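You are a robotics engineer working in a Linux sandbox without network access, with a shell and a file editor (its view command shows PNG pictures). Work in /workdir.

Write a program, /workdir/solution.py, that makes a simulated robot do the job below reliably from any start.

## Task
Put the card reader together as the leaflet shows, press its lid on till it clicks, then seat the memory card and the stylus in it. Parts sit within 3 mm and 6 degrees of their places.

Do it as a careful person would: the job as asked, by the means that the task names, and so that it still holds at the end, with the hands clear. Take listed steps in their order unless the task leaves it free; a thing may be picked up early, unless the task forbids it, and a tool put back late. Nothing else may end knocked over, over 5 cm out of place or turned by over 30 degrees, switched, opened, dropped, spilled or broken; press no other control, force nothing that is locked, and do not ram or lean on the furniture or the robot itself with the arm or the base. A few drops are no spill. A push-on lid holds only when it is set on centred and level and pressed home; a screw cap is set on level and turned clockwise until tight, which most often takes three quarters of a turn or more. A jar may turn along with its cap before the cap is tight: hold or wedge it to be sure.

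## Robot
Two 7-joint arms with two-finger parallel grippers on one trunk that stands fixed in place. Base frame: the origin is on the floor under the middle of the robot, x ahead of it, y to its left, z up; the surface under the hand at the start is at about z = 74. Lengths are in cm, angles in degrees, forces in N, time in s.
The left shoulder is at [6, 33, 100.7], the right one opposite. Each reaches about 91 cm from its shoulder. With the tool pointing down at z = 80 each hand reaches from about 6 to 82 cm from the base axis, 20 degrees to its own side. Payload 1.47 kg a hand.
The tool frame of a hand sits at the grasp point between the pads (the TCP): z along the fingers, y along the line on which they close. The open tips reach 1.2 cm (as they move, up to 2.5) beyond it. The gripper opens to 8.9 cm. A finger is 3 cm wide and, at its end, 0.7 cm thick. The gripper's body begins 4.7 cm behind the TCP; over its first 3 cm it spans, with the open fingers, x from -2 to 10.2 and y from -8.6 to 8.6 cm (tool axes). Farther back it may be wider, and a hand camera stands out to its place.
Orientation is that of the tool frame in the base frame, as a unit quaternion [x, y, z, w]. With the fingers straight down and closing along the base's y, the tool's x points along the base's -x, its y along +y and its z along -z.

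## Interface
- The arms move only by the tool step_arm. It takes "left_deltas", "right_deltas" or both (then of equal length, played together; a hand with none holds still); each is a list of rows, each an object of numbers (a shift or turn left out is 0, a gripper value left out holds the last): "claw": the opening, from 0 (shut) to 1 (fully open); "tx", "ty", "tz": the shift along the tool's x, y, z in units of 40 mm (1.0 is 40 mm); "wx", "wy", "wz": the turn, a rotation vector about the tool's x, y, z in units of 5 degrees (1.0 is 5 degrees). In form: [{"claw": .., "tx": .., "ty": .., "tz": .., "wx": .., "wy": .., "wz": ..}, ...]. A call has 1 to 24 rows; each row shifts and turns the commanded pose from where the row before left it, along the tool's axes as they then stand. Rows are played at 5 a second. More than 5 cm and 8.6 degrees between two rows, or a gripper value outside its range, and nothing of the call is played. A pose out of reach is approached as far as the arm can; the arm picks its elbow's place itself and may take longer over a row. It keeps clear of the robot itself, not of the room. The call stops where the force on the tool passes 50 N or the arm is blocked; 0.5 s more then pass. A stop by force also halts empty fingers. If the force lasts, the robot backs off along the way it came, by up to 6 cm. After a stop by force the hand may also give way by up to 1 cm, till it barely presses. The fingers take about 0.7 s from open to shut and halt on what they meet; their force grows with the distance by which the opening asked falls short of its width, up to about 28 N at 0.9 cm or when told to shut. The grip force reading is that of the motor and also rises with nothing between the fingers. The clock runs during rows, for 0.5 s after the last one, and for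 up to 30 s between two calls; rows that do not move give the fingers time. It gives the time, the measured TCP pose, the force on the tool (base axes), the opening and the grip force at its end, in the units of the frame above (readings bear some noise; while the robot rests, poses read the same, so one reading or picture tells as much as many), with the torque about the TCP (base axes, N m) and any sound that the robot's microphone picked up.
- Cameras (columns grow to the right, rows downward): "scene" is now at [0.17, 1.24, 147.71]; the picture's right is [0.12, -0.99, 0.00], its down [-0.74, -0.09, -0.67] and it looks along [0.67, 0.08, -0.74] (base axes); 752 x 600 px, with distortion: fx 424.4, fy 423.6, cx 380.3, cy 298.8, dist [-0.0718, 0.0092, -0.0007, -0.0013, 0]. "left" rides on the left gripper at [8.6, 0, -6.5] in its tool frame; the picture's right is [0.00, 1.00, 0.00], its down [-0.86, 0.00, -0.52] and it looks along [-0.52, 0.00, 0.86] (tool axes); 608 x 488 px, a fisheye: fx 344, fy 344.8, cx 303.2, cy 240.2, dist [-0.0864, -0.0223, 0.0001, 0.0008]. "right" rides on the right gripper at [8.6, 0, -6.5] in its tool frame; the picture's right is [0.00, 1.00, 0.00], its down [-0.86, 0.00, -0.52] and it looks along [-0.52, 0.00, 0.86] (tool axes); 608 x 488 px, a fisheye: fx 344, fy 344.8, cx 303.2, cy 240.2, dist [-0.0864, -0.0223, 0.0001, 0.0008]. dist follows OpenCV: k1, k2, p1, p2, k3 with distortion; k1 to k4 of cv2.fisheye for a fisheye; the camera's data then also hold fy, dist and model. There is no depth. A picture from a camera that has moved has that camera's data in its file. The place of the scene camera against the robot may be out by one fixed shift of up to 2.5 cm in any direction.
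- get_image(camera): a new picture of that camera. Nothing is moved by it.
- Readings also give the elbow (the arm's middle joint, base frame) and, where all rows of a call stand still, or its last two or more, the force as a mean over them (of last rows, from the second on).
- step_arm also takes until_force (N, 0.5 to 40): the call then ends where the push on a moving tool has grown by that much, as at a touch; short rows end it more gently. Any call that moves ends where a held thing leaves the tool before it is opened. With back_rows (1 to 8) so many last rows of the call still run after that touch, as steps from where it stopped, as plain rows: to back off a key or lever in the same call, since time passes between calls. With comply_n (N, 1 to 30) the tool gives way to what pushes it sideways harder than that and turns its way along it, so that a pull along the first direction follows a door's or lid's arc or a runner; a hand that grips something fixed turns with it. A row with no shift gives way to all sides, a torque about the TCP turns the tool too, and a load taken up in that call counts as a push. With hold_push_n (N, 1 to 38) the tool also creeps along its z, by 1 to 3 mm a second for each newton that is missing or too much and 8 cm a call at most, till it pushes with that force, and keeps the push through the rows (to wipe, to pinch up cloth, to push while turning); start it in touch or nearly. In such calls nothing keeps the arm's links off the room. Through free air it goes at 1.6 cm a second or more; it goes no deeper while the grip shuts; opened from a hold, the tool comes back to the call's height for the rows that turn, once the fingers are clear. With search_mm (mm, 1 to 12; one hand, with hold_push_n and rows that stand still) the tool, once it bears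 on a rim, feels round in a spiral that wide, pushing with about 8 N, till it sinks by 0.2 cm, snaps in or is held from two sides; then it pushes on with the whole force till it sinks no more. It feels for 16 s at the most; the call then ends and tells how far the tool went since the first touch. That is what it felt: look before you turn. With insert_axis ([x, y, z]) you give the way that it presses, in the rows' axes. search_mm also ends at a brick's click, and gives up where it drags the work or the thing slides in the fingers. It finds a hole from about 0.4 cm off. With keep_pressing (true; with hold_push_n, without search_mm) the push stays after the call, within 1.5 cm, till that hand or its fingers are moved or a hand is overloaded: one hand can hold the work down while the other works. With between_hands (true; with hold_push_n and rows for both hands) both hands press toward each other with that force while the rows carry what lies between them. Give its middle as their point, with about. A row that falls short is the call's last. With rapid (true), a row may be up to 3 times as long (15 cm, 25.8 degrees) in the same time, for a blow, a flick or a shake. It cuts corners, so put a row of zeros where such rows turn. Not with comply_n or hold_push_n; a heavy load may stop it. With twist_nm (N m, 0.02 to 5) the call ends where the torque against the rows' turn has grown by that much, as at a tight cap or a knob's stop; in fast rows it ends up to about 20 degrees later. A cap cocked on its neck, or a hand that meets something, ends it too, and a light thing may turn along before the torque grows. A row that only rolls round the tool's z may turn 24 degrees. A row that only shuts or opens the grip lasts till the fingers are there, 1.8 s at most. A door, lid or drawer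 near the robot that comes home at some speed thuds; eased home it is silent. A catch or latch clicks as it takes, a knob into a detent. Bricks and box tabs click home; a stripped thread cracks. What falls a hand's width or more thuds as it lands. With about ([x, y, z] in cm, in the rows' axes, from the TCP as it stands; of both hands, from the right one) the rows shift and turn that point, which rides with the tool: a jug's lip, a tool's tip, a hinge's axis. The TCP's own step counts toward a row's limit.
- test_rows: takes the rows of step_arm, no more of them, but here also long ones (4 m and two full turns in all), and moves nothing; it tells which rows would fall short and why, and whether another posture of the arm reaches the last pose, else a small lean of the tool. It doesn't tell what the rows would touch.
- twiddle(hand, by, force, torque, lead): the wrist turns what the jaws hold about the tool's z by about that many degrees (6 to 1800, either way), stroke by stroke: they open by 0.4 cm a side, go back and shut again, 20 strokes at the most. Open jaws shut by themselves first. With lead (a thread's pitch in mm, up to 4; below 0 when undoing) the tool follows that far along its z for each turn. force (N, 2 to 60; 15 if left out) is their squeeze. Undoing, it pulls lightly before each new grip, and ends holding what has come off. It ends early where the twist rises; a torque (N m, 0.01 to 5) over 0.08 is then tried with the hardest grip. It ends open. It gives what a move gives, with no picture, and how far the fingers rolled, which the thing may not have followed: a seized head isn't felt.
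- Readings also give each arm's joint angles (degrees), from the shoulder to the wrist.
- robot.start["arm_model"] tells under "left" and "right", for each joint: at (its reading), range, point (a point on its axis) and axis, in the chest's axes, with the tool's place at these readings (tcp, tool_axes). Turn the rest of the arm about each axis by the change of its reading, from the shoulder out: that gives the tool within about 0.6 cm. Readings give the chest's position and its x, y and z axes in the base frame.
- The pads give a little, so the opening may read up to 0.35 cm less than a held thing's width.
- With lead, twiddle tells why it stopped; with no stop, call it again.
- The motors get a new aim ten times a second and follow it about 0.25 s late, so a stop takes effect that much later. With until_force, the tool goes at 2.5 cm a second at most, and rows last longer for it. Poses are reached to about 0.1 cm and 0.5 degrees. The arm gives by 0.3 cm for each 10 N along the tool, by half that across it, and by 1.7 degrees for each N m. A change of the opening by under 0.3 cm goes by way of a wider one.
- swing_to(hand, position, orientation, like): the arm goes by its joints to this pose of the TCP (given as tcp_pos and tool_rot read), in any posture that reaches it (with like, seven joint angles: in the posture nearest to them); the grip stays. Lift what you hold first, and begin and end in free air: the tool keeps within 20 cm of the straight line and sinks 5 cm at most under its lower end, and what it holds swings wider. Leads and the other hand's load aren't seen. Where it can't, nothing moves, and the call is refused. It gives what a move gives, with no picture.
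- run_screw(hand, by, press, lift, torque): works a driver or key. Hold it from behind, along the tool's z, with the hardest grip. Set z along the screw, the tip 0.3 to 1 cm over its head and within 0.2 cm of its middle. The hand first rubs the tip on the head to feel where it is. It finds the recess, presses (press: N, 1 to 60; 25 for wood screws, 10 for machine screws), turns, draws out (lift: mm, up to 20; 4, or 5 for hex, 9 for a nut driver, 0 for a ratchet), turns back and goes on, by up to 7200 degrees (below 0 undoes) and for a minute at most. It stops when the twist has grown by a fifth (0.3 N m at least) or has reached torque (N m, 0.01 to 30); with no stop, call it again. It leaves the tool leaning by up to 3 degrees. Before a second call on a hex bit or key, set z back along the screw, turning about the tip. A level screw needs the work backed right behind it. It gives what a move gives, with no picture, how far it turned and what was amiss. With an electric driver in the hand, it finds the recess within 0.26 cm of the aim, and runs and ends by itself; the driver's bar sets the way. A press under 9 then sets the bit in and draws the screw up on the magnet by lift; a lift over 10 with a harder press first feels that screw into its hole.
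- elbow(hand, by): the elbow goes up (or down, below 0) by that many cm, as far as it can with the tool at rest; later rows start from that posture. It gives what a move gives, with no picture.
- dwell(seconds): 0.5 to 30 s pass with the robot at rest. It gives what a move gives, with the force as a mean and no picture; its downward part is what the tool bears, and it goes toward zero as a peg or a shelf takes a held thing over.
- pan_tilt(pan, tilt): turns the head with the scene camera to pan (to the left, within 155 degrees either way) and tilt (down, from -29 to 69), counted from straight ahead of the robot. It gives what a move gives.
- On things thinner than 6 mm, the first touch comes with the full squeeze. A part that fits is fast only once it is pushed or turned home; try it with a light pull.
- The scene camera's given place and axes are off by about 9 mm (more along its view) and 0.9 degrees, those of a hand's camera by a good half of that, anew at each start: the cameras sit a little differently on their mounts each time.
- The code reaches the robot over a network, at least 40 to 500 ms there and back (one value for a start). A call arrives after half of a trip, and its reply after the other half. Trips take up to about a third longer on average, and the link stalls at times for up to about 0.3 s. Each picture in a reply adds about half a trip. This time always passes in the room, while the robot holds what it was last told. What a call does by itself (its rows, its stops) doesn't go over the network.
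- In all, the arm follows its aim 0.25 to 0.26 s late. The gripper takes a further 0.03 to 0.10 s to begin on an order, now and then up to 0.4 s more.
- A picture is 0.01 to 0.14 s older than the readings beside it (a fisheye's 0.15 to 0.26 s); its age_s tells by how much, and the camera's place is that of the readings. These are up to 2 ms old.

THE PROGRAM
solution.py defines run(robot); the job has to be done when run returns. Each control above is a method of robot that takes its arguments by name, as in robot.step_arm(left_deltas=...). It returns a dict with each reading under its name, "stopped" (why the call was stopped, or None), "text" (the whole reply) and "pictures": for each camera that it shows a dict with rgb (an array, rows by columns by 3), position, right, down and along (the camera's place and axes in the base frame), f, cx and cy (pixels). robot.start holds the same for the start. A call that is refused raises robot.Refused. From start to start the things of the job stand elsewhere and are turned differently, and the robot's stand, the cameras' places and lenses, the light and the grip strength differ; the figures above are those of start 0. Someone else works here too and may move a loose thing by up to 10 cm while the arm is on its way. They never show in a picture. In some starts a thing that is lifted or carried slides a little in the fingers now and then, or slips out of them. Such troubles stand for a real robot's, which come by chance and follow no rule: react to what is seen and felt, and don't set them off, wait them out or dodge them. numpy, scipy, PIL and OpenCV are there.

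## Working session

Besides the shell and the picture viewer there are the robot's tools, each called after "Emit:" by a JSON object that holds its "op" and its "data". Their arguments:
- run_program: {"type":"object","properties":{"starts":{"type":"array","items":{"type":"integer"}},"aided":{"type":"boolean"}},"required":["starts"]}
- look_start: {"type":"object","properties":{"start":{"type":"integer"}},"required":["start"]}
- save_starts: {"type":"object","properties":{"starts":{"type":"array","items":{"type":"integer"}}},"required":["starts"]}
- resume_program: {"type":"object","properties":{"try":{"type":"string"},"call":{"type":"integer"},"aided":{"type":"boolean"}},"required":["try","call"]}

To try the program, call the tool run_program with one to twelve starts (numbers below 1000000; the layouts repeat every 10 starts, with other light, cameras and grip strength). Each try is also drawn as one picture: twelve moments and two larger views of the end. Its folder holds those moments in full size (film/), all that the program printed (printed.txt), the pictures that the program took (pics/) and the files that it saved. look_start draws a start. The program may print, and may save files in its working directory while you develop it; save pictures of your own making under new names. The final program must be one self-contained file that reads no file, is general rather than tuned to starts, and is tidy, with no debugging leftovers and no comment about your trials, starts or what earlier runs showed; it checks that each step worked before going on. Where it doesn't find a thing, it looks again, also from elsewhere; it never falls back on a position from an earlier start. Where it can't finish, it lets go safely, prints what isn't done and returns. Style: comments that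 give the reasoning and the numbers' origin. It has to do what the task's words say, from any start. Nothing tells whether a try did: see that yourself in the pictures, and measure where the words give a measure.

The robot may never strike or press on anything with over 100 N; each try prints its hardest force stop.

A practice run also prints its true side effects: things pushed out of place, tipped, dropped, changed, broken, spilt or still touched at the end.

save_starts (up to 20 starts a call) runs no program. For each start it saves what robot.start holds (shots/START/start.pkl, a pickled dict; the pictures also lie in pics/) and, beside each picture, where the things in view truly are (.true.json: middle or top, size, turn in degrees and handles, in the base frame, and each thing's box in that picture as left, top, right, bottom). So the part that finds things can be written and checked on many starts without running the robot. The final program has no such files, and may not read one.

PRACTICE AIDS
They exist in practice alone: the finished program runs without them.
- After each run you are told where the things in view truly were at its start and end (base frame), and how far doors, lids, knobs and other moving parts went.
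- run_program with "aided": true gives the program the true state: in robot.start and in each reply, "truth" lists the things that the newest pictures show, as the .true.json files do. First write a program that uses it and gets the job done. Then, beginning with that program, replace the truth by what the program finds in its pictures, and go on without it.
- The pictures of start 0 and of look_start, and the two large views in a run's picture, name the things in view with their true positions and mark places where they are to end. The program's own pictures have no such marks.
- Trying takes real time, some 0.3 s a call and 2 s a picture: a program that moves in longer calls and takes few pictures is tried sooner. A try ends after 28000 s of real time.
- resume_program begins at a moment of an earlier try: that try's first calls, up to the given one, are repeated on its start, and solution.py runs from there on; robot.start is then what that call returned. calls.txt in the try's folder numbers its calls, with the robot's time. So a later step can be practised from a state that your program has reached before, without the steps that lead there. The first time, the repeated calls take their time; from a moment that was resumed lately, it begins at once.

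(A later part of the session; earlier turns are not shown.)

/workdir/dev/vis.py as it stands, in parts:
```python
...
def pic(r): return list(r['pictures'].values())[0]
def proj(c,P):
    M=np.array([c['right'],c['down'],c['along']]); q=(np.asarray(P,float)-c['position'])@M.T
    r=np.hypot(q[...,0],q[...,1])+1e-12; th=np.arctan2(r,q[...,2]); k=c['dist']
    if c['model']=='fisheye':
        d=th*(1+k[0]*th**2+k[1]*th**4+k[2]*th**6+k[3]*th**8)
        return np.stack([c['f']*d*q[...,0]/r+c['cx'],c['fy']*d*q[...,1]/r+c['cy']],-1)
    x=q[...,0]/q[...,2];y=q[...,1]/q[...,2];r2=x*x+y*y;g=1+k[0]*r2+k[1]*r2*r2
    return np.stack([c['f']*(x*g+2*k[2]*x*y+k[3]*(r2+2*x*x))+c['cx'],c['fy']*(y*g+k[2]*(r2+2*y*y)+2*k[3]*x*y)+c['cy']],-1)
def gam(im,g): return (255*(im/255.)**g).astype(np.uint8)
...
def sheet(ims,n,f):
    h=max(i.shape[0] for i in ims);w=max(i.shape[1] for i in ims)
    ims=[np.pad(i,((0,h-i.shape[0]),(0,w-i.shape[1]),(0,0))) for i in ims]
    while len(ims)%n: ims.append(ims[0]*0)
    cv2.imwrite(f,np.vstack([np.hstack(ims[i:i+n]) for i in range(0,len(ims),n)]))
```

View /workdir/v/a.png

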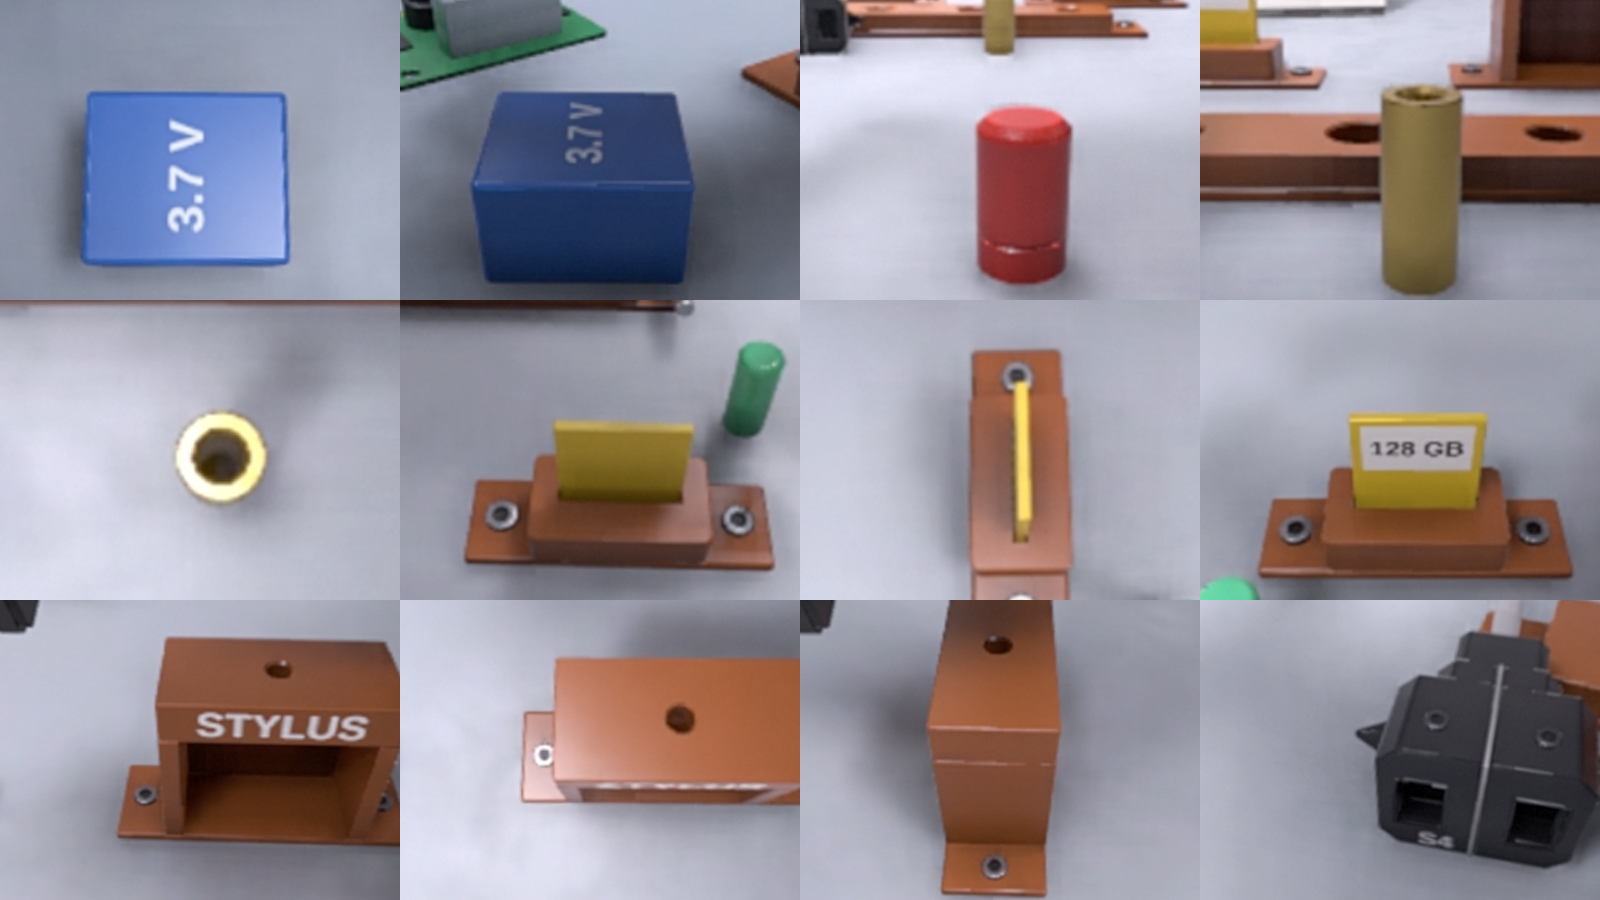

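View /workdir/v/b.png

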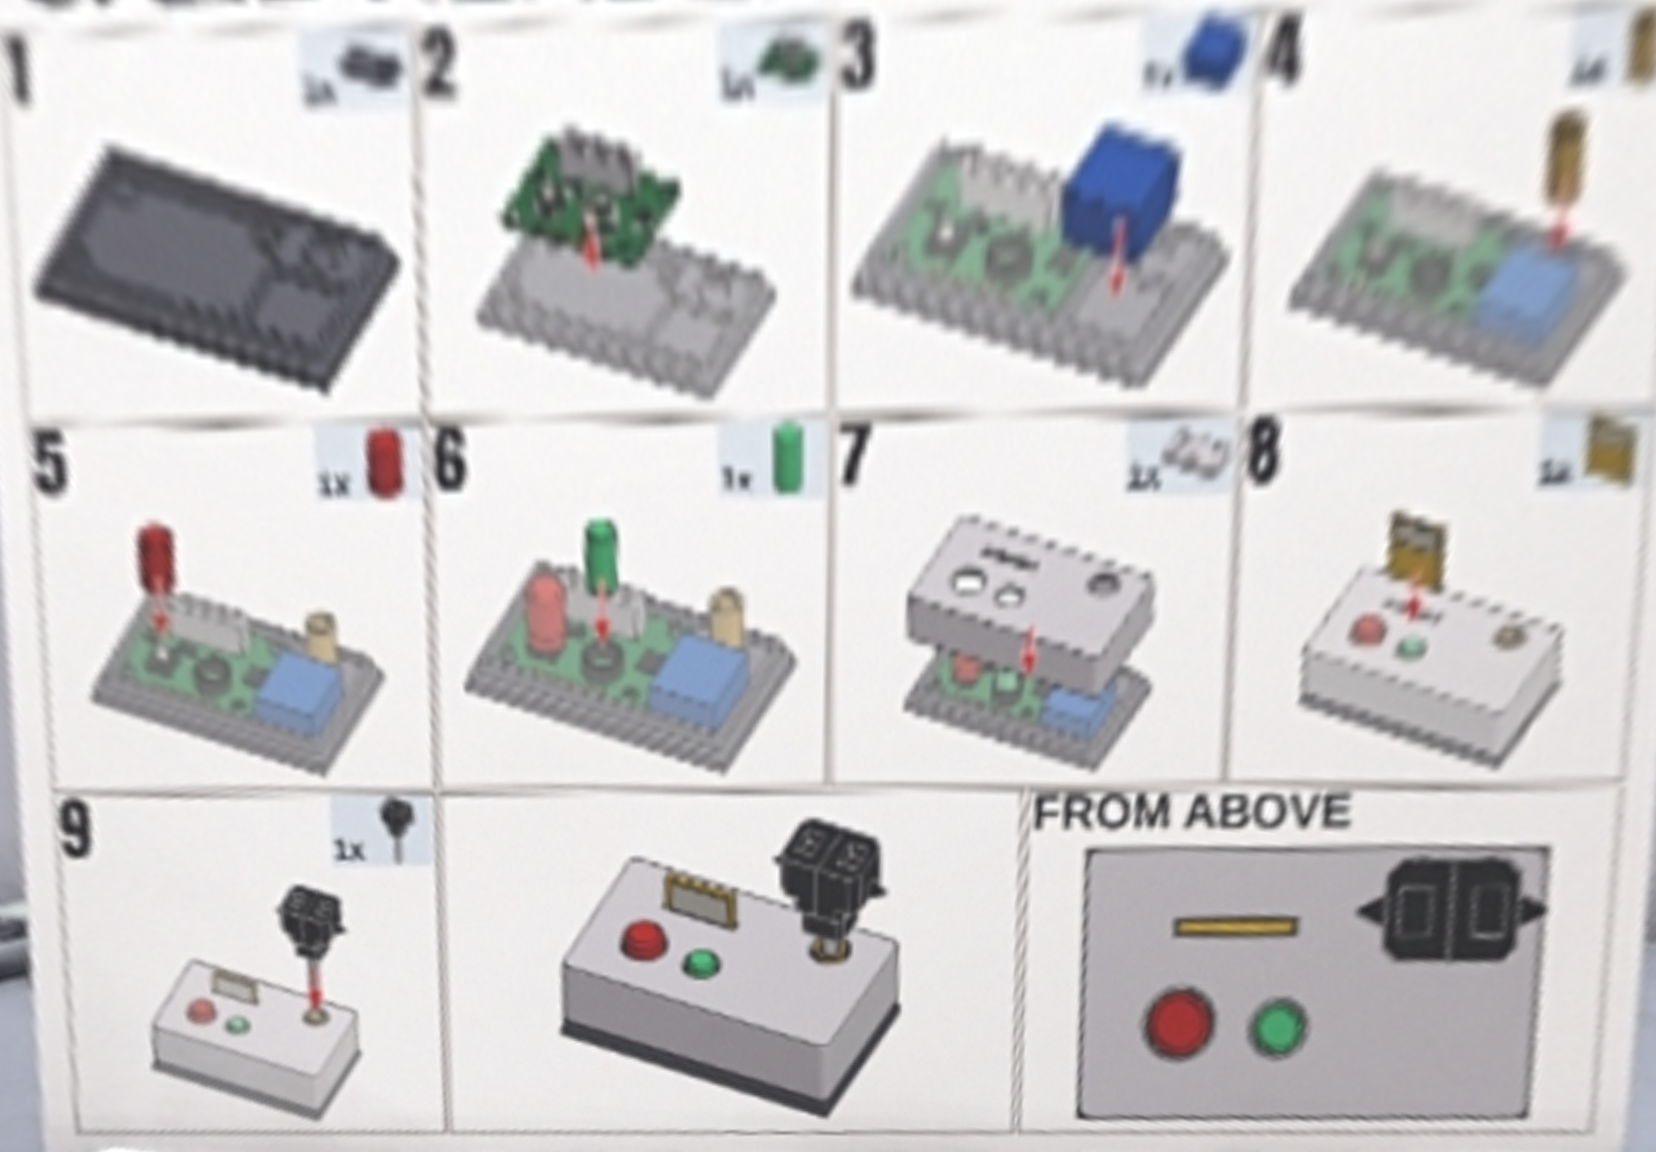

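```bash
cd /workdir; mkdir -p src; cat > src/10_geometry.py <<'EOF'
import itertools
import time

import cv2
import numpy as np
from scipy.spatial.transform import Rotation

# ---------------------------------------------------------------------------
# Geometry. Lengths are in cm, angles in degrees, poses are 4 x 4 matrices.
# ---------------------------------------------------------------------------
TABLE = 74.0  # height of the work surface, from the robot's description
UP = np.array([0.0, 0.0, 1.0])


def pose(at=(0, 0, 0), rot=None):
    out = np.eye(4)
    out[:3, 3] = at
    if rot is not None:
        out[:3, :3] = rot
    return out


def spin(vector):
    """Rotation matrix of a rotation vector given in degrees."""
    return cv2.Rodrigues(np.radians(np.asarray(vector, float)))[0]


def rx(angle):
    return spin([angle, 0, 0])


def ry(angle):
    return spin([0, angle, 0])


def rz(angle):
    return spin([0, 0, angle])


def turn_vector(rot):
    return np.degrees(Rotation.from_matrix(rot).as_rotvec())


def inverse(p):
    return pose(-p[:3, :3].T @ p[:3, 3], p[:3, :3].T)


def apply(p, points):
    return np.asarray(points, float) @ p[:3, :3].T + p[:3, 3]


def shifted(p, by):
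    return pose(p[:3, 3] + by, p[:3, :3])


def norm(vector, axis=None):
    return np.linalg.norm(vector, axis=axis)


def unit(vector):
    vector = np.asarray(vector, float)
    return vector / (np.linalg.norm(vector, axis=-1, keepdims=True) + 1e-12)


def angle_between(a, b):
    return np.degrees(np.arccos(np.clip(unit(a) @ unit(b), -1, 1)))


def wrap(angle):
    return (angle + 180) % 360 - 180


def heading(vector):
    return np.degrees(np.arctan2(vector[1], vector[0]))


def least_turn(a, b):
    """The smallest rotation that takes direction a to direction b."""
    axis = np.cross(a, b)
    if norm(axis) < 1e-9:
        axis = np.cross(a, [0.6, 0.48, 0.64])
    return spin(unit(axis) * angle_between(a, b))


# ---------------------------------------------------------------------------
# Shapes: convex solids with convex cuts, good for ray casting and for edges.
# ---------------------------------------------------------------------------
def rect(x0, x1, y0, y1, corner=0.0):
    if not corner:
        return np.array([[x0, y0], [x1, y0], [x1, y1], [x0, y1]], float)
    c = corner
    return np.array([[x0 + c, y0], [x1 - c, y0], [x1, y0 + c], [x1, y1 - c],
                     [x1 - c, y1], [x0 + c, y1], [x0, y1 - c], [x0, y0 + c]], float)


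def oblong(length, width, corner=0.0, x=0.0, y=0.0):
    return rect(x - length / 2, x + length / 2, y - width / 2, y + width / 2, corner)


def disc(diameter, x=0.0, y=0.0, sides=20):
    a = np.arange(sides) * 2 * np.pi / sides
    # The corners stand out a little, so that the polygon has the circle's mean radius.
    radius = diameter / 2 * (1 + (np.pi / sides) ** 2 / 3)
    return np.stack([x + radius * np.cos(a), y + radius * np.sin(a)], 1)


class Solid:
    """A convex body through a stack of (height, outline) rings."""

    def __init__(self, rings, colour=None, cuts=(), place=None):
        self.colour, self.cuts = colour, list(cuts)
        v = np.array([np.c_[outline, np.full(len(outline), z)] for z, outline in rings])
        ahead = np.roll(v, -1, 1)
        side = unit(np.cross(ahead[:-1] - v[:-1] + ahead[1:] - v[1:], v[1:] - v[:-1]))
        cap = np.tile(UP, (1, v.shape[1], 1))
        faces = np.concatenate([-cap, side, cap])
        # An edge is its two ends and the normals of the faces that meet there.
        around = np.stack([v, ahead, faces[:-1], faces[1:]], 2).reshape(-1, 4, 3)
        upright = np.stack([v[:-1], v[1:], side, np.roll(side, 1, 1)], 2).reshape(-1, 4, 3)
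        self.edges = np.concatenate([around, upright])
        self.normals = np.vstack([side.reshape(-1, 3), -UP, UP])
        on_face = np.vstack([v[:-1].reshape(-1, 3), v[0, 0], v[-1, 0]])
        self.corners = v.reshape(-1, 3)
        if place is not None:
            self.edges = self.edges @ place[:3, :3].T
            self.edges[:, :2] += place[:3, 3]
            self.normals = self.normals @ place[:3, :3].T
            on_face, self.corners = apply(place, on_face), apply(place, self.corners)
        self.offsets = (self.normals * on_face).sum(1)
        self.centre = self.corners.mean(0)
        self.radius = norm(self.corners - self.centre, 1).max()

    def span(self, origin, rays):
        """Where each ray enters and leaves, and through which faces."""
        slope = rays @ self.normals.T
        slope[np.abs(slope) < 1e-9] = 1e-9
        t = (self.offsets - self.normals @ origin) / slope
        enter, leave = np.where(slope < 0, t, -np.inf), np.where(slope > 0, t, np.inf)
        first, last = enter.argmax(1), leave.argmin(1)
        rows = np.arange(len(rays))
        return enter[rows, first], leave[rows, last], first, last

    def outside(self, points):
        """About how far points lie outside the body, cuts left aside (inside: below 0)."""
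        return (points @ self.normals.T - self.offsets).max(-1)


def prism(outline, z0, z1, colour=None, cuts=(), place=None):
    return Solid([(z0, outline), (z1, outline)], colour, cuts, place)


def turned(profile, colour=None, x=0.0, y=0.0, cuts=(), place=None, sides=20):
    """A round body from (height, diameter) pairs."""
    return Solid([(z, disc(d, x, y, sides)) for z, d in profile], colour, cuts, place)


class Shape:
    """Solids in a thing's own frame, with points along their edges to look for."""

    def __init__(self, solids, spacing=0.15):
        self.solids = solids
        edges = np.concatenate([part.edges for s in solids for part in [s] + s.cuts])
        hollow = np.concatenate([np.full(len(part.edges), part is not s)
                                 for s in solids for part in [s] + s.cuts])
        count = np.maximum(1, np.round(norm(edges[:, 1] - edges[:, 0], 1) / spacing)).astype(int)
        self.edge = np.repeat(np.arange(len(edges)), count)
        self.share = np.concatenate([(np.arange(n) + 0.5) / n for n in count])
        e = edges[self.edge]
        self.points = e[:, 0] + self.share[:, None] * (e[:, 1] - e[:, 0])
        self.tangents, self.faces = unit(e[:, 1] - e[:, 0]), e[:, 2:]
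        # Faces that meet at under 25 degrees are facets of a round surface.
        self.crease = (e[:, 2] * e[:, 3]).sum(1) < np.cos(np.radians(25))
        self.hollow = hollow[self.edge]
        self.corners = np.vstack([s.corners for s in solids])
        self.centre = (self.corners.min(0) + self.corners.max(0)) / 2
        self.radius = norm(self.corners - self.centre, 1).max()

    def cast(self, origin, rays):
        """Distance, surface normal and colour of what each ray meets first."""
        depth = np.full(len(rays), np.inf)
        normal, colour = np.zeros((len(rays), 3)), np.zeros((len(rays), 3))
        for s in self.solids:
            to = s.centre - origin
            near = np.flatnonzero(to @ to - (rays @ to) ** 2 < s.radius ** 2)
            t, end, face, _ = s.span(origin, rays[near])
            met = (t < end) & (t > 0) & (t < depth[near])
            near, t, end, n = near[met], t[met], end[met], s.normals[face[met]]
            spans = [(cut, cut.span(origin, rays[near])) for cut in s.cuts]
            for cut, (t0, t1, _, last) in spans + spans[::-1]:
                through = (t0 < t + 1e-4) & (t < t1)
                t[through], n[through] = t1[through], -cut.normals[last[through]]
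            met = (t < end - 1e-4) & (t < depth[near])
            depth[near[met]], normal[near[met]], colour[near[met]] = t[met], n[met], s.colour
        return depth, normal, colour
EOF
cat > src/30_vision.py <<'EOF'


# ---------------------------------------------------------------------------
# Pictures
# ---------------------------------------------------------------------------
# Brightness and two colour differences; colour counts double as shadows leave it alone.
OPPONENT = np.array([[1 / 3, 1 / 3, 1 / 3], [1, -1, 0], [0.5, 0.5, -1]])


class Mount:
    """How a camera really sits, against the place and axes that its pictures give."""

    def __init__(self):
        self.error = np.eye(4)
        # Before any picture: about twice the errors of the robot's description (cm, radians).
        self.certainty = np.diag(1 / np.array([0.8, 0.8, 1.0, 0.02, 0.02, 0.02]) ** 2)


class View:
    """One picture with its camera. Colours are taken as shares of the table's."""

    def __init__(self, picture, mount, hand=()):
        self.mount, self.hand = mount, list(hand)
        axes = np.array([picture['right'], picture['down'], picture['along']]).T
        self.given = pose(picture['position'], Rotation.from_matrix(axes).as_matrix())
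        self.focal = np.array([picture['f'], picture.get('fy', picture['f'])])
        self.middle = np.array([picture['cx'], picture['cy']])
        self.dist, self.fisheye = picture['dist'], picture['model'] == 'fisheye'
        self.rgb = picture['rgb']
        self.size = np.array(self.rgb.shape[1::-1])
        h, w = self.rgb.shape[:2]
        self.white = np.median(self.rgb[h // 12:h * 5 // 8:3, w // 6:w * 5 // 6:3], axis=(0, 1))
        self.image = self.rgb.astype(np.float32) / np.maximum(self.white, 20).astype(np.float32)

    @property
    def camera(self):
        return self.given @ self.mount.error

    def pixels(self, q):
        """Pixels of points in the camera's frame."""
        k = self.dist
        r = np.hypot(q[..., 0], q[..., 1]) + 1e-9
        if self.fisheye:
            a = np.minimum(np.arctan2(r, q[..., 2]), 1.35)  # the polynomial folds back beyond
            a2 = a * a
            scale = a * (1 + a2 * (k[0] + a2 * (k[1] + a2 * (k[2] + a2 * k[3])))) / r
        else:
            z = np.maximum(q[..., 2], r / 1.6)
            a2 = (r / z) ** 2
            scale = (1 + a2 * (k[0] + a2 * k[1])) / z
        return q[..., :2] * scale[..., None] * self.focal + self.middle

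    def project(self, points):
        return self.pixels(apply(inverse(self.camera), points))

    def rays(self, uv):
        """Unit rays through pixels, in the base frame."""
        flat = (np.asarray(uv, float) - self.middle) / self.focal
        a = np.linspace(0, 1.2 if self.fisheye else 1.0, 600)
        along = self.pixels(np.stack([np.sin(a), 0 * a, np.cos(a)], 1))[:, 0]
        a = np.interp(norm(flat, -1), (along - self.middle[0]) / self.focal[0], a)[..., None]
        return np.concatenate([unit(flat) * np.sin(a), np.cos(a)], -1) @ self.camera[:3, :3].T

    def on_level(self, uv, z):
        rays, eye = self.rays(uv), self.camera[:3, 3]
        return eye + rays * ((z - eye[2]) / np.minimum(rays[..., 2:], -0.05))

    def inside(self, uv, border=3):
        ok = ((uv > border) & (uv < self.size - 1 - border)).all(-1)
        if self.fisheye:  # its round field ends 0.9 focal lengths from the middle
            ok &= norm(uv - self.middle, -1) < 0.9 * self.focal[0] - border
        return ok

    def sample(self, uv, image=None):
        uv = uv.astype(np.float32)
        return cv2.remap(self.image if image is None else image, uv[..., 0], uv[..., 1],
                         cv2.INTER_LINEAR, borderMode=cv2.BORDER_REPLICATE)


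def look_through(view, scene, rays):
    """Depth, expected colour and index of the (shape, pose) in the scene that each ray meets."""
    eye = view.camera[:3, 3]
    depth, which = np.full(len(rays), np.inf), np.full(len(rays), -1)
    colour = np.ones((len(rays), 3))
    for index, (shape, p) in enumerate(scene):
        to = apply(p, shape.centre) - eye
        near = np.flatnonzero(to @ to - (rays @ to) ** 2 < shape.radius ** 2)
        if len(near):
            d, n, c = shape.cast(apply(inverse(p), eye), rays[near] @ p[:3, :3])
            first = d < depth[near]
            # Light comes from above: upright faces show 0.6 of a top's brightness.
            shade = 0.6 + 0.4 * np.maximum(n[first] @ p[2, :3], -0.3)
            near = near[first]
            depth[near], which[near], colour[near] = d[first], index, c[first] * shade[:, None]
    return depth, colour, which


class Outline:
    """The edge points of a shape that a view should show, with the contrast across them."""

    def __init__(self, view, shape, p, others=(), most=600):
        eye = apply(inverse(p), view.camera[:3, 3])
        facing = np.einsum('nij,nj->ni', shape.faces, eye - shape.points) > 0
        rim = facing[:, 0] != facing[:, 1]
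        keep = np.flatnonzero(np.where(shape.hollow, shape.crease,
                                       rim | shape.crease & facing[:, 0]))
        keep = keep[::1 + len(keep) // (2 * most)]
        world = apply(p, shape.points[keep])
        uv = view.project(world)
        along = view.project(world + 0.02 * shape.tangents[keep] @ p[:3, :3].T) - uv
        across = unit(along[:, ::-1] * [1, -1])
        rays = view.rays(np.concatenate([uv - 0.9 * across, uv + 0.9 * across, uv]))
        depth, colour, which = look_through(view, [(shape, p)] + list(others) + view.hand, rays)
        n = len(keep)
        distance = norm(world - view.camera[:3, 3], 1)
        seen = (depth[2 * n:] > distance - 0.06) & view.inside(uv)
        seen &= (which[:n] == 0) | (which[n:2 * n] == 0)
        seen &= np.abs(depth[:2 * n].reshape(2, n) - distance).min(0) < 0.04 * distance
        seen &= (which.reshape(3, n) <= len(others)).all(0)  # nothing beside the fingers
        contrast = (colour[n:2 * n] - colour[:n]) @ OPPONENT.T
        # A colour that is not a number stands for bare metal, which may be light or dark.
        seen &= ~(norm(contrast, 1) < 0.09)
        seen &= ~np.isnan(colour[:2 * n, 0]).reshape(2, n).all(0) | shape.crease[keep]
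        self.view, self.index = view, keep[seen]
        self.points, self.across = shape.points[self.index], across[seen]
        self.contrast = contrast[seen]

    def match(self, p, reach):
        """Looks across each edge point for the picture's edge: offsets in pixels and weights."""
        if not len(self.points):
            return np.zeros(0), np.zeros(0)
        steps = np.arange(-np.ceil(2 * reach) - 3, np.ceil(2 * reach) + 4) / 2
        uv = self.view.project(apply(p, self.points))
        line = uv[:, None] + steps[:, None] * self.across[:, None]
        along = self.across[:, None, ::-1] * [1, -1]
        profile = sum(self.view.sample(line + k * along) for k in (-1, 0, 1)) @ OPPONENT.T / 3
        slope, steps = profile[:, 4:] - profile[:, :-4], steps[2:-2]
        metal = np.isnan(self.contrast[:, :1])
        response = np.where(metal, norm(slope, 2),
                            np.einsum('nsc,nc->ns', slope, unit(np.nan_to_num(self.contrast))))
        a, b, c = response[:, :-2], response[:, 1:-1], response[:, 2:]
        # Grain gives steps of up to about 0.03; a real edge shows at least 0.3 of the expected one.
        enough = np.where(metal, 0.2, 0.06 + 0.3 * norm(np.nan_to_num(self.contrast), 1)[:, None])
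        strength = np.clip((b - 0.025) / enough, 0, 1) * ((b >= a) & (b > c))
        best = (strength * (b + 0.3) * np.exp(-0.5 * (steps[1:-1] / reach) ** 2)).argmax(1)
        a, b, c, strength = (v[np.arange(len(best)), best] for v in (a, b, c, strength))
        offset = steps[1:-1][best] + 0.25 * (a - c) / np.minimum(a - 2 * b + c, -1e-6)
        return np.where(strength > 0, offset, 0), strength * self.view.inside(uv)


def nudged(p, step, about):
    """A pose after a small shift and turn (radians) about a point."""
    turn = spin(np.degrees(step[3:]))
    return pose(about + turn @ (p[:3, 3] - about) + step[:3], turn @ p[:3, :3])


class Guess:
    """A thing's pose while it is being fitted, and how far it may be from the first guess.

    slack: shifts (cm) and turns (degrees) along the axes of frame (default: the base's).
    """

    def __init__(self, shape, p, slack, frame=None):
        self.shape, self.pose = shape, p.copy()
        frame = np.kron(np.eye(2), np.eye(3) if frame is None else frame)
        spread = np.r_[slack[:3], np.radians(slack[3:])]
        self.certainty = frame @ np.diag(1 / spread ** 2) @ frame.T
        self.moved = np.zeros(6)
        self.agreement, self.support = 0.0, 0

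    @property
    def centre(self):
        return apply(self.pose, self.shape.centre)


def fit(guesses, views, reaches=(8, 4, 2, 1.5), others=(), mounts=(), most=600):
    """Moves the guesses, and the mounts named, till their edges lie on those of the pictures.

    Gauss-Newton on the distances across the edges, with a search that narrows from
    round to round. Leaves in each guess the share of its edge points that were found.
    """
    mounts = list(mounts)
    size = 6 * (len(guesses) + len(mounts))
    moved = [g.moved for g in guesses] + [np.zeros(6) for _ in mounts]
    for reach in reaches:
        outlines = [(i, Outline(v, g.shape, g.pose, most=most, others=list(others) + [
            (h.shape, h.pose) for h in guesses if h is not g]))
            for i, g in enumerate(guesses) for v in views
            if v.inside(v.project(g.centre), -40)]
        for _ in range(3):
            normal, pull = np.zeros((size, size)), np.zeros(size)
            for k, item in enumerate(guesses + mounts):
                normal[6 * k:6 * k + 6, 6 * k:6 * k + 6] = item.certainty
                pull[6 * k:6 * k + 6] = -item.certainty @ moved[k]
            tally = np.zeros((len(guesses), 2))
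            for i, outline in outlines:
                view, guess = outline.view, guesses[i]
                offset, weight = outline.match(guess.pose, reach)
                if not len(offset):
                    continue
                tally[i] += (np.minimum(2 * weight, 1) * (np.abs(offset) < 1)).sum(), len(offset)
                # Errors along one edge go together, so a point counts as 2 pixels of noise.
                weight = weight / (1 + (offset / (0.35 * reach)) ** 2) / max(2.0, reach) ** 2
                world = apply(guess.pose, outline.points)
                q = apply(inverse(view.camera), world)
                uv = view.pixels(q)
                slope = np.stack([((view.pixels(q + 1e-4 * e) - uv) * outline.across).sum(1)
                                  for e in np.eye(3)], 1) / 1e-4
                in_base = slope @ view.camera[:3, :3].T
                rows = np.c_[in_base, np.cross(world - guess.centre, in_base)]
                columns = np.arange(6) + 6 * i
                if view.mount in mounts:
                    rows = np.c_[rows, -slope, -np.cross(q, slope)]
                    first = 6 * (len(guesses) + mounts.index(view.mount))
                    columns = np.r_[columns, np.arange(6) + first]
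                normal[np.ix_(columns, columns)] += rows.T @ (rows * weight[:, None])
                pull[columns] += rows.T @ (weight * offset)
            steps = np.linalg.solve(normal, pull).reshape(-1, 6)
            for total, step in zip(moved, steps):
                total += step
            for guess, step in zip(guesses, steps):
                guess.pose = nudged(guess.pose, step, guess.centre)
            for mount, step in zip(mounts, steps[len(guesses):]):
                mount.error = mount.error @ pose(step[:3], spin(np.degrees(step[3:])))
    spread = np.linalg.inv(normal)
    for k, item in enumerate(guesses + mounts):
        item.spread = spread[6 * k:6 * k + 6, 6 * k:6 * k + 6]
    for guess, (found, expected) in zip(guesses, tally):
        guess.agreement, guess.support = found / max(expected, 1), found
EOF
cat > dev/tools.py <<'EOF'
import sys,glob,pickle,json
sys.path.insert(0,'/workdir/dev')
for f in sorted(glob.glob('/workdir/src/*.py')): exec(compile(open(f).read(),f,'exec'))
from vis import pic,sheet,gam
np.set_printoptions(precision=3,suppress=True,linewidth=160)
def overlay(view,items,t,half,n=520,g=.8,others=(),asp=.75,color=True):
    """zoom on t with the outlines of (shape,pose) items"""
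    c=view.project(np.array(t,float)); d=norm(np.array(t)-view.camera[:3,3]); hp=half/d*view.focal[0]
    s=n/2/hp; M=np.array([[-s,0,n/2+s*c[0]],[0,-s,n*asp/2+s*c[1]]])
    if not view.fisheye: M=np.array([[s,0,n/2-s*c[0]],[0,s,n*asp/2-s*c[1]]])
    im=gam(cv2.warpAffine(np.ascontiguousarray(view.rgb[...,::-1]),M,(n,int(n*asp)),flags=cv2.INTER_CUBIC),g).copy()
    for k,(sh,p) in enumerate(items):
        o=Outline(view,sh,p,others=list(others)+[x for j,x in enumerate(items) if j!=k],most=5000)
        off,w=o.match(p,2)
        for uv,a,b in zip(view.project(apply(p,o.points)),off,w):
            q=M@np.r_[uv,1]
            cv2.circle(im,(int(q[0]*16),int(q[1]*16)),14,(0,255,255) if (b>.3 and abs(a)<.7) else (255,0,255),-1,cv2.LINE_AA,4)
    return im
def ortho(view,p,z,w,h,s=80,g=.8,c=(0,0),grid=1.):
    u,v=np.meshgrid((np.arange(int(w*s))+.5)/s-w/2+c[0],c[1]+h/2-(np.arange(int(h*s))+.5)/s)
    m=view.project(apply(p,np.stack([u,v,0*u+z],-1))).astype(np.float32)
    im=gam(cv2.remap(view.rgb,m[...,0],m[...,1],cv2.INTER_CUBIC)[...,::-1],g).copy()
    for x in np.arange(-20,20,grid):
        for y in np.arange(-20,20,grid):
            cv2.drawMarker(im,(int((x-c[0]+w/2)*s),int((h/2-y+c[1])*s)),(0,255,255) if abs(x)+abs(y)>1e-6 else (0,0,255),cv2.MARKER_CROSS,5)
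    return im
def merr(m): return np.r_[m.error[:3,3],turn_vector(m.error[:3,:3])]
def pstr(p): return '%s yaw %.2f tilt %.2f'%(p[:3,3],heading(p[:3,0]),angle_between(p[:3,2],UP))
def refine(build,P,free,items,reach=2,iters=4,prior=.1):
    """items: list of (views,pose). Fits the dims in dict P (keys free), poses fixed."""
    P=dict(P);P0=dict(P)
    def edges(sh): return np.concatenate([q.edges for s in sh.solids for q in [s]+s.cuts])
    for it in range(iters):
        sh=build(**P);E0=edges(sh)
        dE=[(edges(build(**{**P,k:P[k]+1e-3}))-E0)/1e-3 for k in free]
        H=np.eye(len(free))/prior**2;b=np.array([P0[k]-P[k] for k in free])/prior**2
        for views,p in items:
            for v in views:
                o=Outline(v,sh,p,most=5000);off,w=o.match(p,reach);w=w/(1+(off/(.35*reach))**2)
                e=sh.edge[o.index];s=sh.share[o.index][:,None];uv=v.project(apply(p,o.points))
                J=np.stack([((v.project(apply(p,o.points+1e-3*(d[e,0]*(1-s)+d[e,1]*s)))-uv)*o.across).sum(1)/1e-3 for d in dE],1)
                H+=J.T@(J*w[:,None]);b+=J.T@(w*off)
        for k,x in zip(free,np.linalg.solve(H,b)): P[k]=float(P[k]+x)
    return P
def show(P): print(', '.join('%s=%.3f'%kv for kv in P.items()))
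def pair(v): return v
FLAT=[3,3,.001,.01,.01,20]; FREE=[3,3,3,20,20,20]
EOF
cat > dev/m1.py <<'EOF'
from tools import *
L=pickle.load(open('runs/003_start7/log.pkl','rb'))
m=Mount(); V=[View(pic(L['lid_%d'%i]),m) for i in range(8)]
W=(1.45,1.42,1.42);D=(.25,.25,.25)
def lid(l=9.6,w=5.6,h=2.4,bx=-2.7,by=-.9,bd=1.4,px=-.7,py=-.9,pd=1.1,sx=3,sy=1.45,sd=1.25,cx=-1.65,cy=1.15,cl=2.6,cw=.34,t=.2):
    cuts=[turned([(h-t,d),(h,d)],x=x,y=y) for x,y,d in ((bx,by,bd),(px,py,pd),(sx,sy,sd))]+[prism(oblong(cl,cw,0,cx,cy),h-t,h)]
    return Shape([prism(oblong(l,w,.12),h-t,h,W,cuts),prism(oblong(l,w,.12),0,h-t,(1.45,1.42,1.42),[prism(oblong(l-.4,w-.4),.1,h-t)])][:1]+[prism(oblong(l-.5,w-.5),.3,h-t-.05,D)]+[prism(oblong(l,w,.12),0,h-t,W,[prism(oblong(l-.4,w-.4),0,h-t)])])
P={k:v for k,v in zip(lid.__code__.co_varnames,lid.__defaults__)}
g=Guess(lid(**P),pose([50.9,16.5,74],rz(-72)),FLAT)
t=time.time();fit([g],V,(20,12,8,4,2,2),mounts=[m]);print(time.time()-t,pstr(g.pose),g.agreement,merr(m))
for k in range(4):
    P=refine(lid,P,[k for k in P if k not in 't'],[(V,g.pose)],reach=4 if k<1 else 2);show(P)
    g=Guess(lid(**P),g.pose,FLAT);fit([g],V,(2,1.5),mounts=[m]);print(pstr(g.pose),g.agreement,merr(m))
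sheet([overlay(V[i],[(g.shape,g.pose)],g.centre,6.5,600,1) for i in (0,1,2,4,6,7)],3,'v/a.png')
for v in V:
    h=Guess(g.shape,g.pose,FREE);fit([h],[v],(2,1.5));print(h.moved[:3],np.degrees(h.moved[3:]),h.agreement)
pickle.dump(m.error,open('dev/m7left.pkl','wb'))
EOF
python3 dev/m1.py
```

```text
1.3026337623596191 [51.036 16.589 74.   ] yaw -71.65 tilt 0.00 0.5226534878166192 [ 0.016  0.97  -0.412 -0.086  0.321 -0.103]
l=9.614, w=5.604, h=2.391, bx=-2.707, by=-0.823, bd=1.400, px=-0.606, py=-0.916, pd=1.098, sx=2.918, sy=1.507, sd=1.210, cx=-1.624, cy=1.197, cl=2.599, cw=0.355, t=0.200
[51.031 16.59  74.   ] yaw -71.55 tilt 0.00 0.6632747669656265 [-0.008  0.972 -0.424 -0.046  0.435 -0.068]
l=9.627, w=5.604, h=2.386, bx=-2.708, by=-0.818, bd=1.401, px=-0.605, py=-0.910, pd=1.092, sx=2.921, sy=1.507, sd=1.211, cx=-1.620, cy=1.207, cl=2.594, cw=0.356, t=0.200
[51.03  16.588 74.   ] yaw -71.47 tilt 0.00 0.6595028727972937 [-0.012  0.972 -0.427 -0.034  0.47  -0.101]
l=9.632, w=5.605, h=2.383, bx=-2.709, by=-0.814, bd=1.400, px=-0.606, py=-0.908, pd=1.092, sx=2.924, sy=1.508, sd=1.211, cx=-1.620, cy=1.211, cl=2.595, cw=0.358, t=0.200
[51.029 16.588 74.   ] yaw -71.45 tilt 0.00 0.6578665982526702 [-0.013  0.974 -0.427 -0.017  0.48  -0.104]
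l=9.634, w=5.605, h=2.381, bx=-2.710, by=-0.812, bd=1.400, px=-0.606, py=-0.907, pd=1.092, sx=2.925, sy=1.509, sd=1.211, cx=-1.620, cy=1.213, cl=2.596, cw=0.359, t=0.200
[51.028 16.587 74.   ] yaw -71.43 tilt 0.00 0.6613486649760368 [-0.013  0.975 -0.426 -0.006  0.482 -0.107]
[-0.005 -0.002 -0.   ] [ 0.161  0.333 -0.016] 0.9150326797385621
[-0.055 -0.046  0.023] [ 0.015 -0.138 -0.172] 0.5349752204033122
[ 0.024 -0.007 -0.028] [ 0.505 -0.22   0.086] 0.6261271253755236
[-0.012 -0.     0.004] [-0.208  0.056 -0.047] 0.9172932330827067
[ 0.019 -0.031  0.003] [ 0.219 -0.1    0.171] 0.5731523972938651
[-0.003  0.011 -0.009] [-0.167 -0.276  0.014] 0.9530201342281879
[-0.015 -0.016  0.005] [0.183 0.098 0.163] 0.5723955431965798
[0.    0.019 0.007] [ 0.192 -0.05  -0.045] 0.6485287362760104
```

View /workdir/v/a.png

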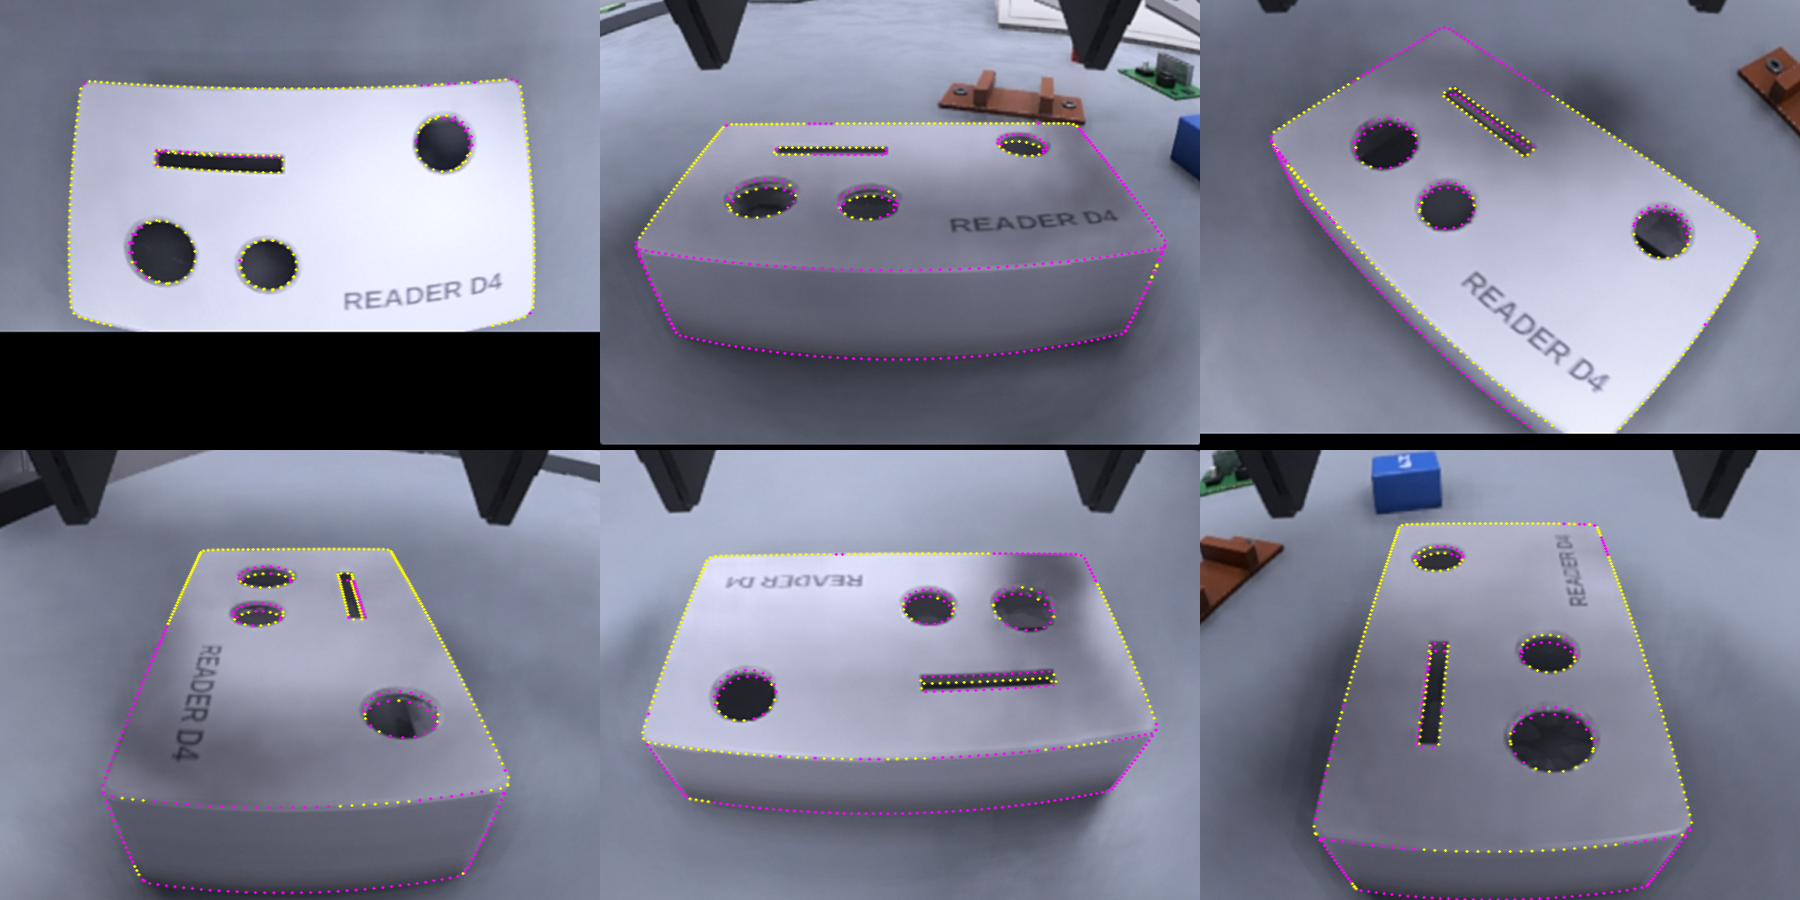

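```bash
cd /workdir; cat > dev/m2.py <<'EOF'
from tools import *
L=pickle.load(open('runs/004_start6/log.pkl','rb'))
m=Mount(); V=[View(pic(L['board_%d'%i]),m) for i in range(9)];VB=[View(pic(L['bat_%d'%i]),m) for i in range(4)]
G=(.38,.72,.42);K=(.25,.25,.25);M=(np.nan,)*3
def board(l=5.5,w=4.3,t=.16,cx=-.3,cy=1.2,cl=2.9,cw=.7,ch=1.6,sl=2.5,sw=.26,rx_=.7,ry_=-.9,rd=1.4,ri=1.1,rh=.7,bx=-1.4,by=-.8,bw=.9,bh=.45,sd=.38,sh=1.0,h1x=-2.35,h1y=-1.75,h2x=2.35,h2y=1.75,hd=.4):
    return Shape([prism(oblong(l,w,.08),0,t,G,[prism(disc(hd,h1x,h1y,12),0,t),prism(disc(hd,h2x,h2y,12),0,t)]),
      prism(oblong(cl,cw,0,cx,cy),t,ch,M),prism(oblong(sl,sw,0,cx,cy),ch,ch+.002,K),
      prism(disc(rd,rx_,ry_),t,rh,K,[prism(disc(ri,rx_,ry_),t,rh)]),prism(oblong(bw,bw,0,bx,by),t,bh,K),prism(disc(sd,bx,by,16),bh,sh,(1.2,1.2,1.15))])
bat=Shape([prism(oblong(2.4,2.8),0,1.8,(.4,.6,1.2))])
P={k:v for k,v in zip(board.__code__.co_varnames,board.__defaults__)}
g=Guess(Shape([prism(oblong(5.5,4.3,.08),0,.16,G)]),pose([52,18.8,74],rz(-179)),FLAT);b=Guess(bat,pose([50.4,10.8,74],rz(57)),FLAT)
fit([g,b],V+VB,(20,12,8,4,2,2),mounts=[m]);print(pstr(g.pose),g.agreement,pstr(b.pose),b.agreement,merr(m))
for k in range(5):
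    P=refine(board,P,[k for k in P if k not in 'l w'.split()],[(V,g.pose)],reach=5 if k<2 else 2)
    g=Guess(board(**P),g.pose,FLAT);b=Guess(bat,b.pose,FLAT);fit([g,b],V+VB,(2,1.5),mounts=[m])
show(P);print(pstr(g.pose),g.agreement,pstr(b.pose),merr(m))
sheet([overlay(V[i],[(g.shape,g.pose)],g.centre,4.2,520,.7) for i in (0,1,2,4,8)]+[ortho(V[3],g.pose,.16,6.5,4.8,80,.7,grid=.5)],3,'v/a.png')
for v in V:
    h=Guess(g.shape,g.pose,FREE);fit([h],[v],(2,1.5));print(h.moved[:3],np.degrees(h.moved[3:]),h.agreement)
pickle.dump(m.error,open('dev/m6left.pkl','wb'))
EOF
python3 dev/m2.py
cat > dev/m3.py <<'EOF'
from tools import *
L=pickle.load(open('runs/003_start7/log.pkl','rb'))
m=Mount(); V=[View(pic(L['shell_%d'%i]),m) for i in (0,1,2,3,4,8,9)]
S=(.55,.55,.56)
def shell(l=9.6,w=5.6,bh=.3,ol=9.15,ow=5.15,il=8.8,iw=4.8,h=1.3,f=.25,dx0=1.5,dx1=1.67,dh=.8,px1=4.2,py0=-2.3,py1=.55,sx=2.9,sy=1.5,sd=1.15,sc=1.3,x0=-3.7,x1=1.0,y0=-1.75,y1=1.75,pd=.65,ph=.55,nd=.3,nh=1.1):
    return Shape([prism(oblong(l,w,.1),0,bh,S,[prism(oblong(il,iw),f,bh)]),prism(oblong(ol,ow,.08),bh,h,S,[prism(oblong(il,iw),bh,h)]),
      prism(rect(dx0,il/2,-iw/2,iw/2),f,dh,S,[prism(rect(dx1,px1,py0,py1),f,dh),prism(disc(sd,sx,sy),f,dh-.07),turned([(dh-.07,sd),(dh,sc)],x=sx,y=sy)])]+
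      [prism(disc(pd,x,y,16),f,ph,S) for x in (x0,x1) for y in (y0,y1)]+[turned([(ph,nd),(nh-.08,nd),(nh,nd-.14)],S,x,y,sides=16) for x,y in ((x0,y0),(x1,y1))])
P={k:v for k,v in zip(shell.__code__.co_varnames,shell.__defaults__)}
g=Guess(shell(**P),pose([44.7,-11.9,74],rz(78)),FLAT)
m.error=pose([0,.4,1.])
fit([g],V,(20,12,8,8,4,4,2,2),mounts=[m]);print(pstr(g.pose),g.agreement,merr(m))
for k in range(6):
    P=refine(shell,P,[k for k in P if k not in 'l w sx sy'.split()],[(V,g.pose)],reach=5 if k<3 else 2)
    g=Guess(shell(**P),g.pose,FLAT);fit([g],V,(3,1.5),mounts=[m])
show(P);print(pstr(g.pose),g.agreement,merr(m))
sheet([overlay(V[i],[(g.shape,g.pose)],g.centre,5.8,800,.6,asp=.6) for i in (0,1,2,5)],2,'v/b.png')
pickle.dump(m.error,open('dev/m7right.pkl','wb'))
EOF
python3 dev/m3.py
```

```text
[51.973 18.893 74.   ] yaw -178.93 tilt 0.00 0.8697663611923787 [50.403 10.812 74.   ] yaw 57.34 tilt 0.00 0.606503248432207 [-0.182  0.428  0.211 -0.546  0.109 -0.442]
l=5.500, w=4.300, t=0.155, cx=-0.203, cy=1.203, cl=2.975, cw=0.776, ch=1.580, sl=2.473, sw=0.272, rx_=0.805, ry_=-0.908, rd=1.393, ri=1.061, rh=0.805, bx=-1.304, by=-0.801, bw=0.986, bh=0.547, sd=0.383, sh=1.111, h1x=-2.303, h1y=-1.716, h2x=2.313, h2y=1.701, hd=0.426
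[51.974 18.89  74.   ] yaw -178.97 tilt 0.01 0.8159199265476446 [50.404 10.806 73.999] yaw 57.24 tilt 0.00 [-0.188  0.419  0.21  -0.558  0.133 -0.414]
[ 0.003 -0.007  0.021] [-0.228  0.153  0.02 ] 0.8500937304376688
[-0.003 -0.003 -0.023] [-0.212  0.142 -0.063] 0.813605419409744
[-0.011 -0.007  0.002] [ 0.088  0.076 -0.046] 0.8660890318768769
[0.005 0.005 0.03 ] [-0.384 -0.031  0.046] 0.8903978881642176
[-0.005  0.001  0.015] [ 0.012 -0.062  0.05 ] 0.8491210346785965
[0.007 0.012 0.034] [-0.12  -0.058  0.1  ] 0.9004844075110823
[ 0.004 -0.008  0.029] [-0.305 -0.307  0.053] 0.9002314435308661
[ 0.004 -0.007 -0.002] [ 0.045 -0.311  0.067] 0.9278489376534547
[ 0.005  0.021 -0.007] [0.327 0.119 0.003] 0.8603279693581238
[ 44.787 -11.701  74.   ] yaw 74.42 tilt 0.00 0.25847208756168916 [ 0.492  0.011  1.571  1.008 -1.708  3.223]
l=9.600, w=5.600, bh=0.658, ol=8.902, ow=5.225, il=8.510, iw=4.604, h=1.575, f=0.668, dx0=1.378, dx1=1.540, dh=1.248, px1=4.090, py0=-2.240, py1=0.641, sx=2.900, sy=1.500, sd=1.139, sc=1.300, x0=-3.768, x1=0.912, y0=-1.846, y1=1.708, pd=0.709, ph=0.630, nd=0.272, nh=1.084
[ 44.789 -11.697  74.   ] yaw 76.26 tilt 0.00 0.3751096512574315 [ 0.4    0.027  1.607  1.098 -0.389  1.677]
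```

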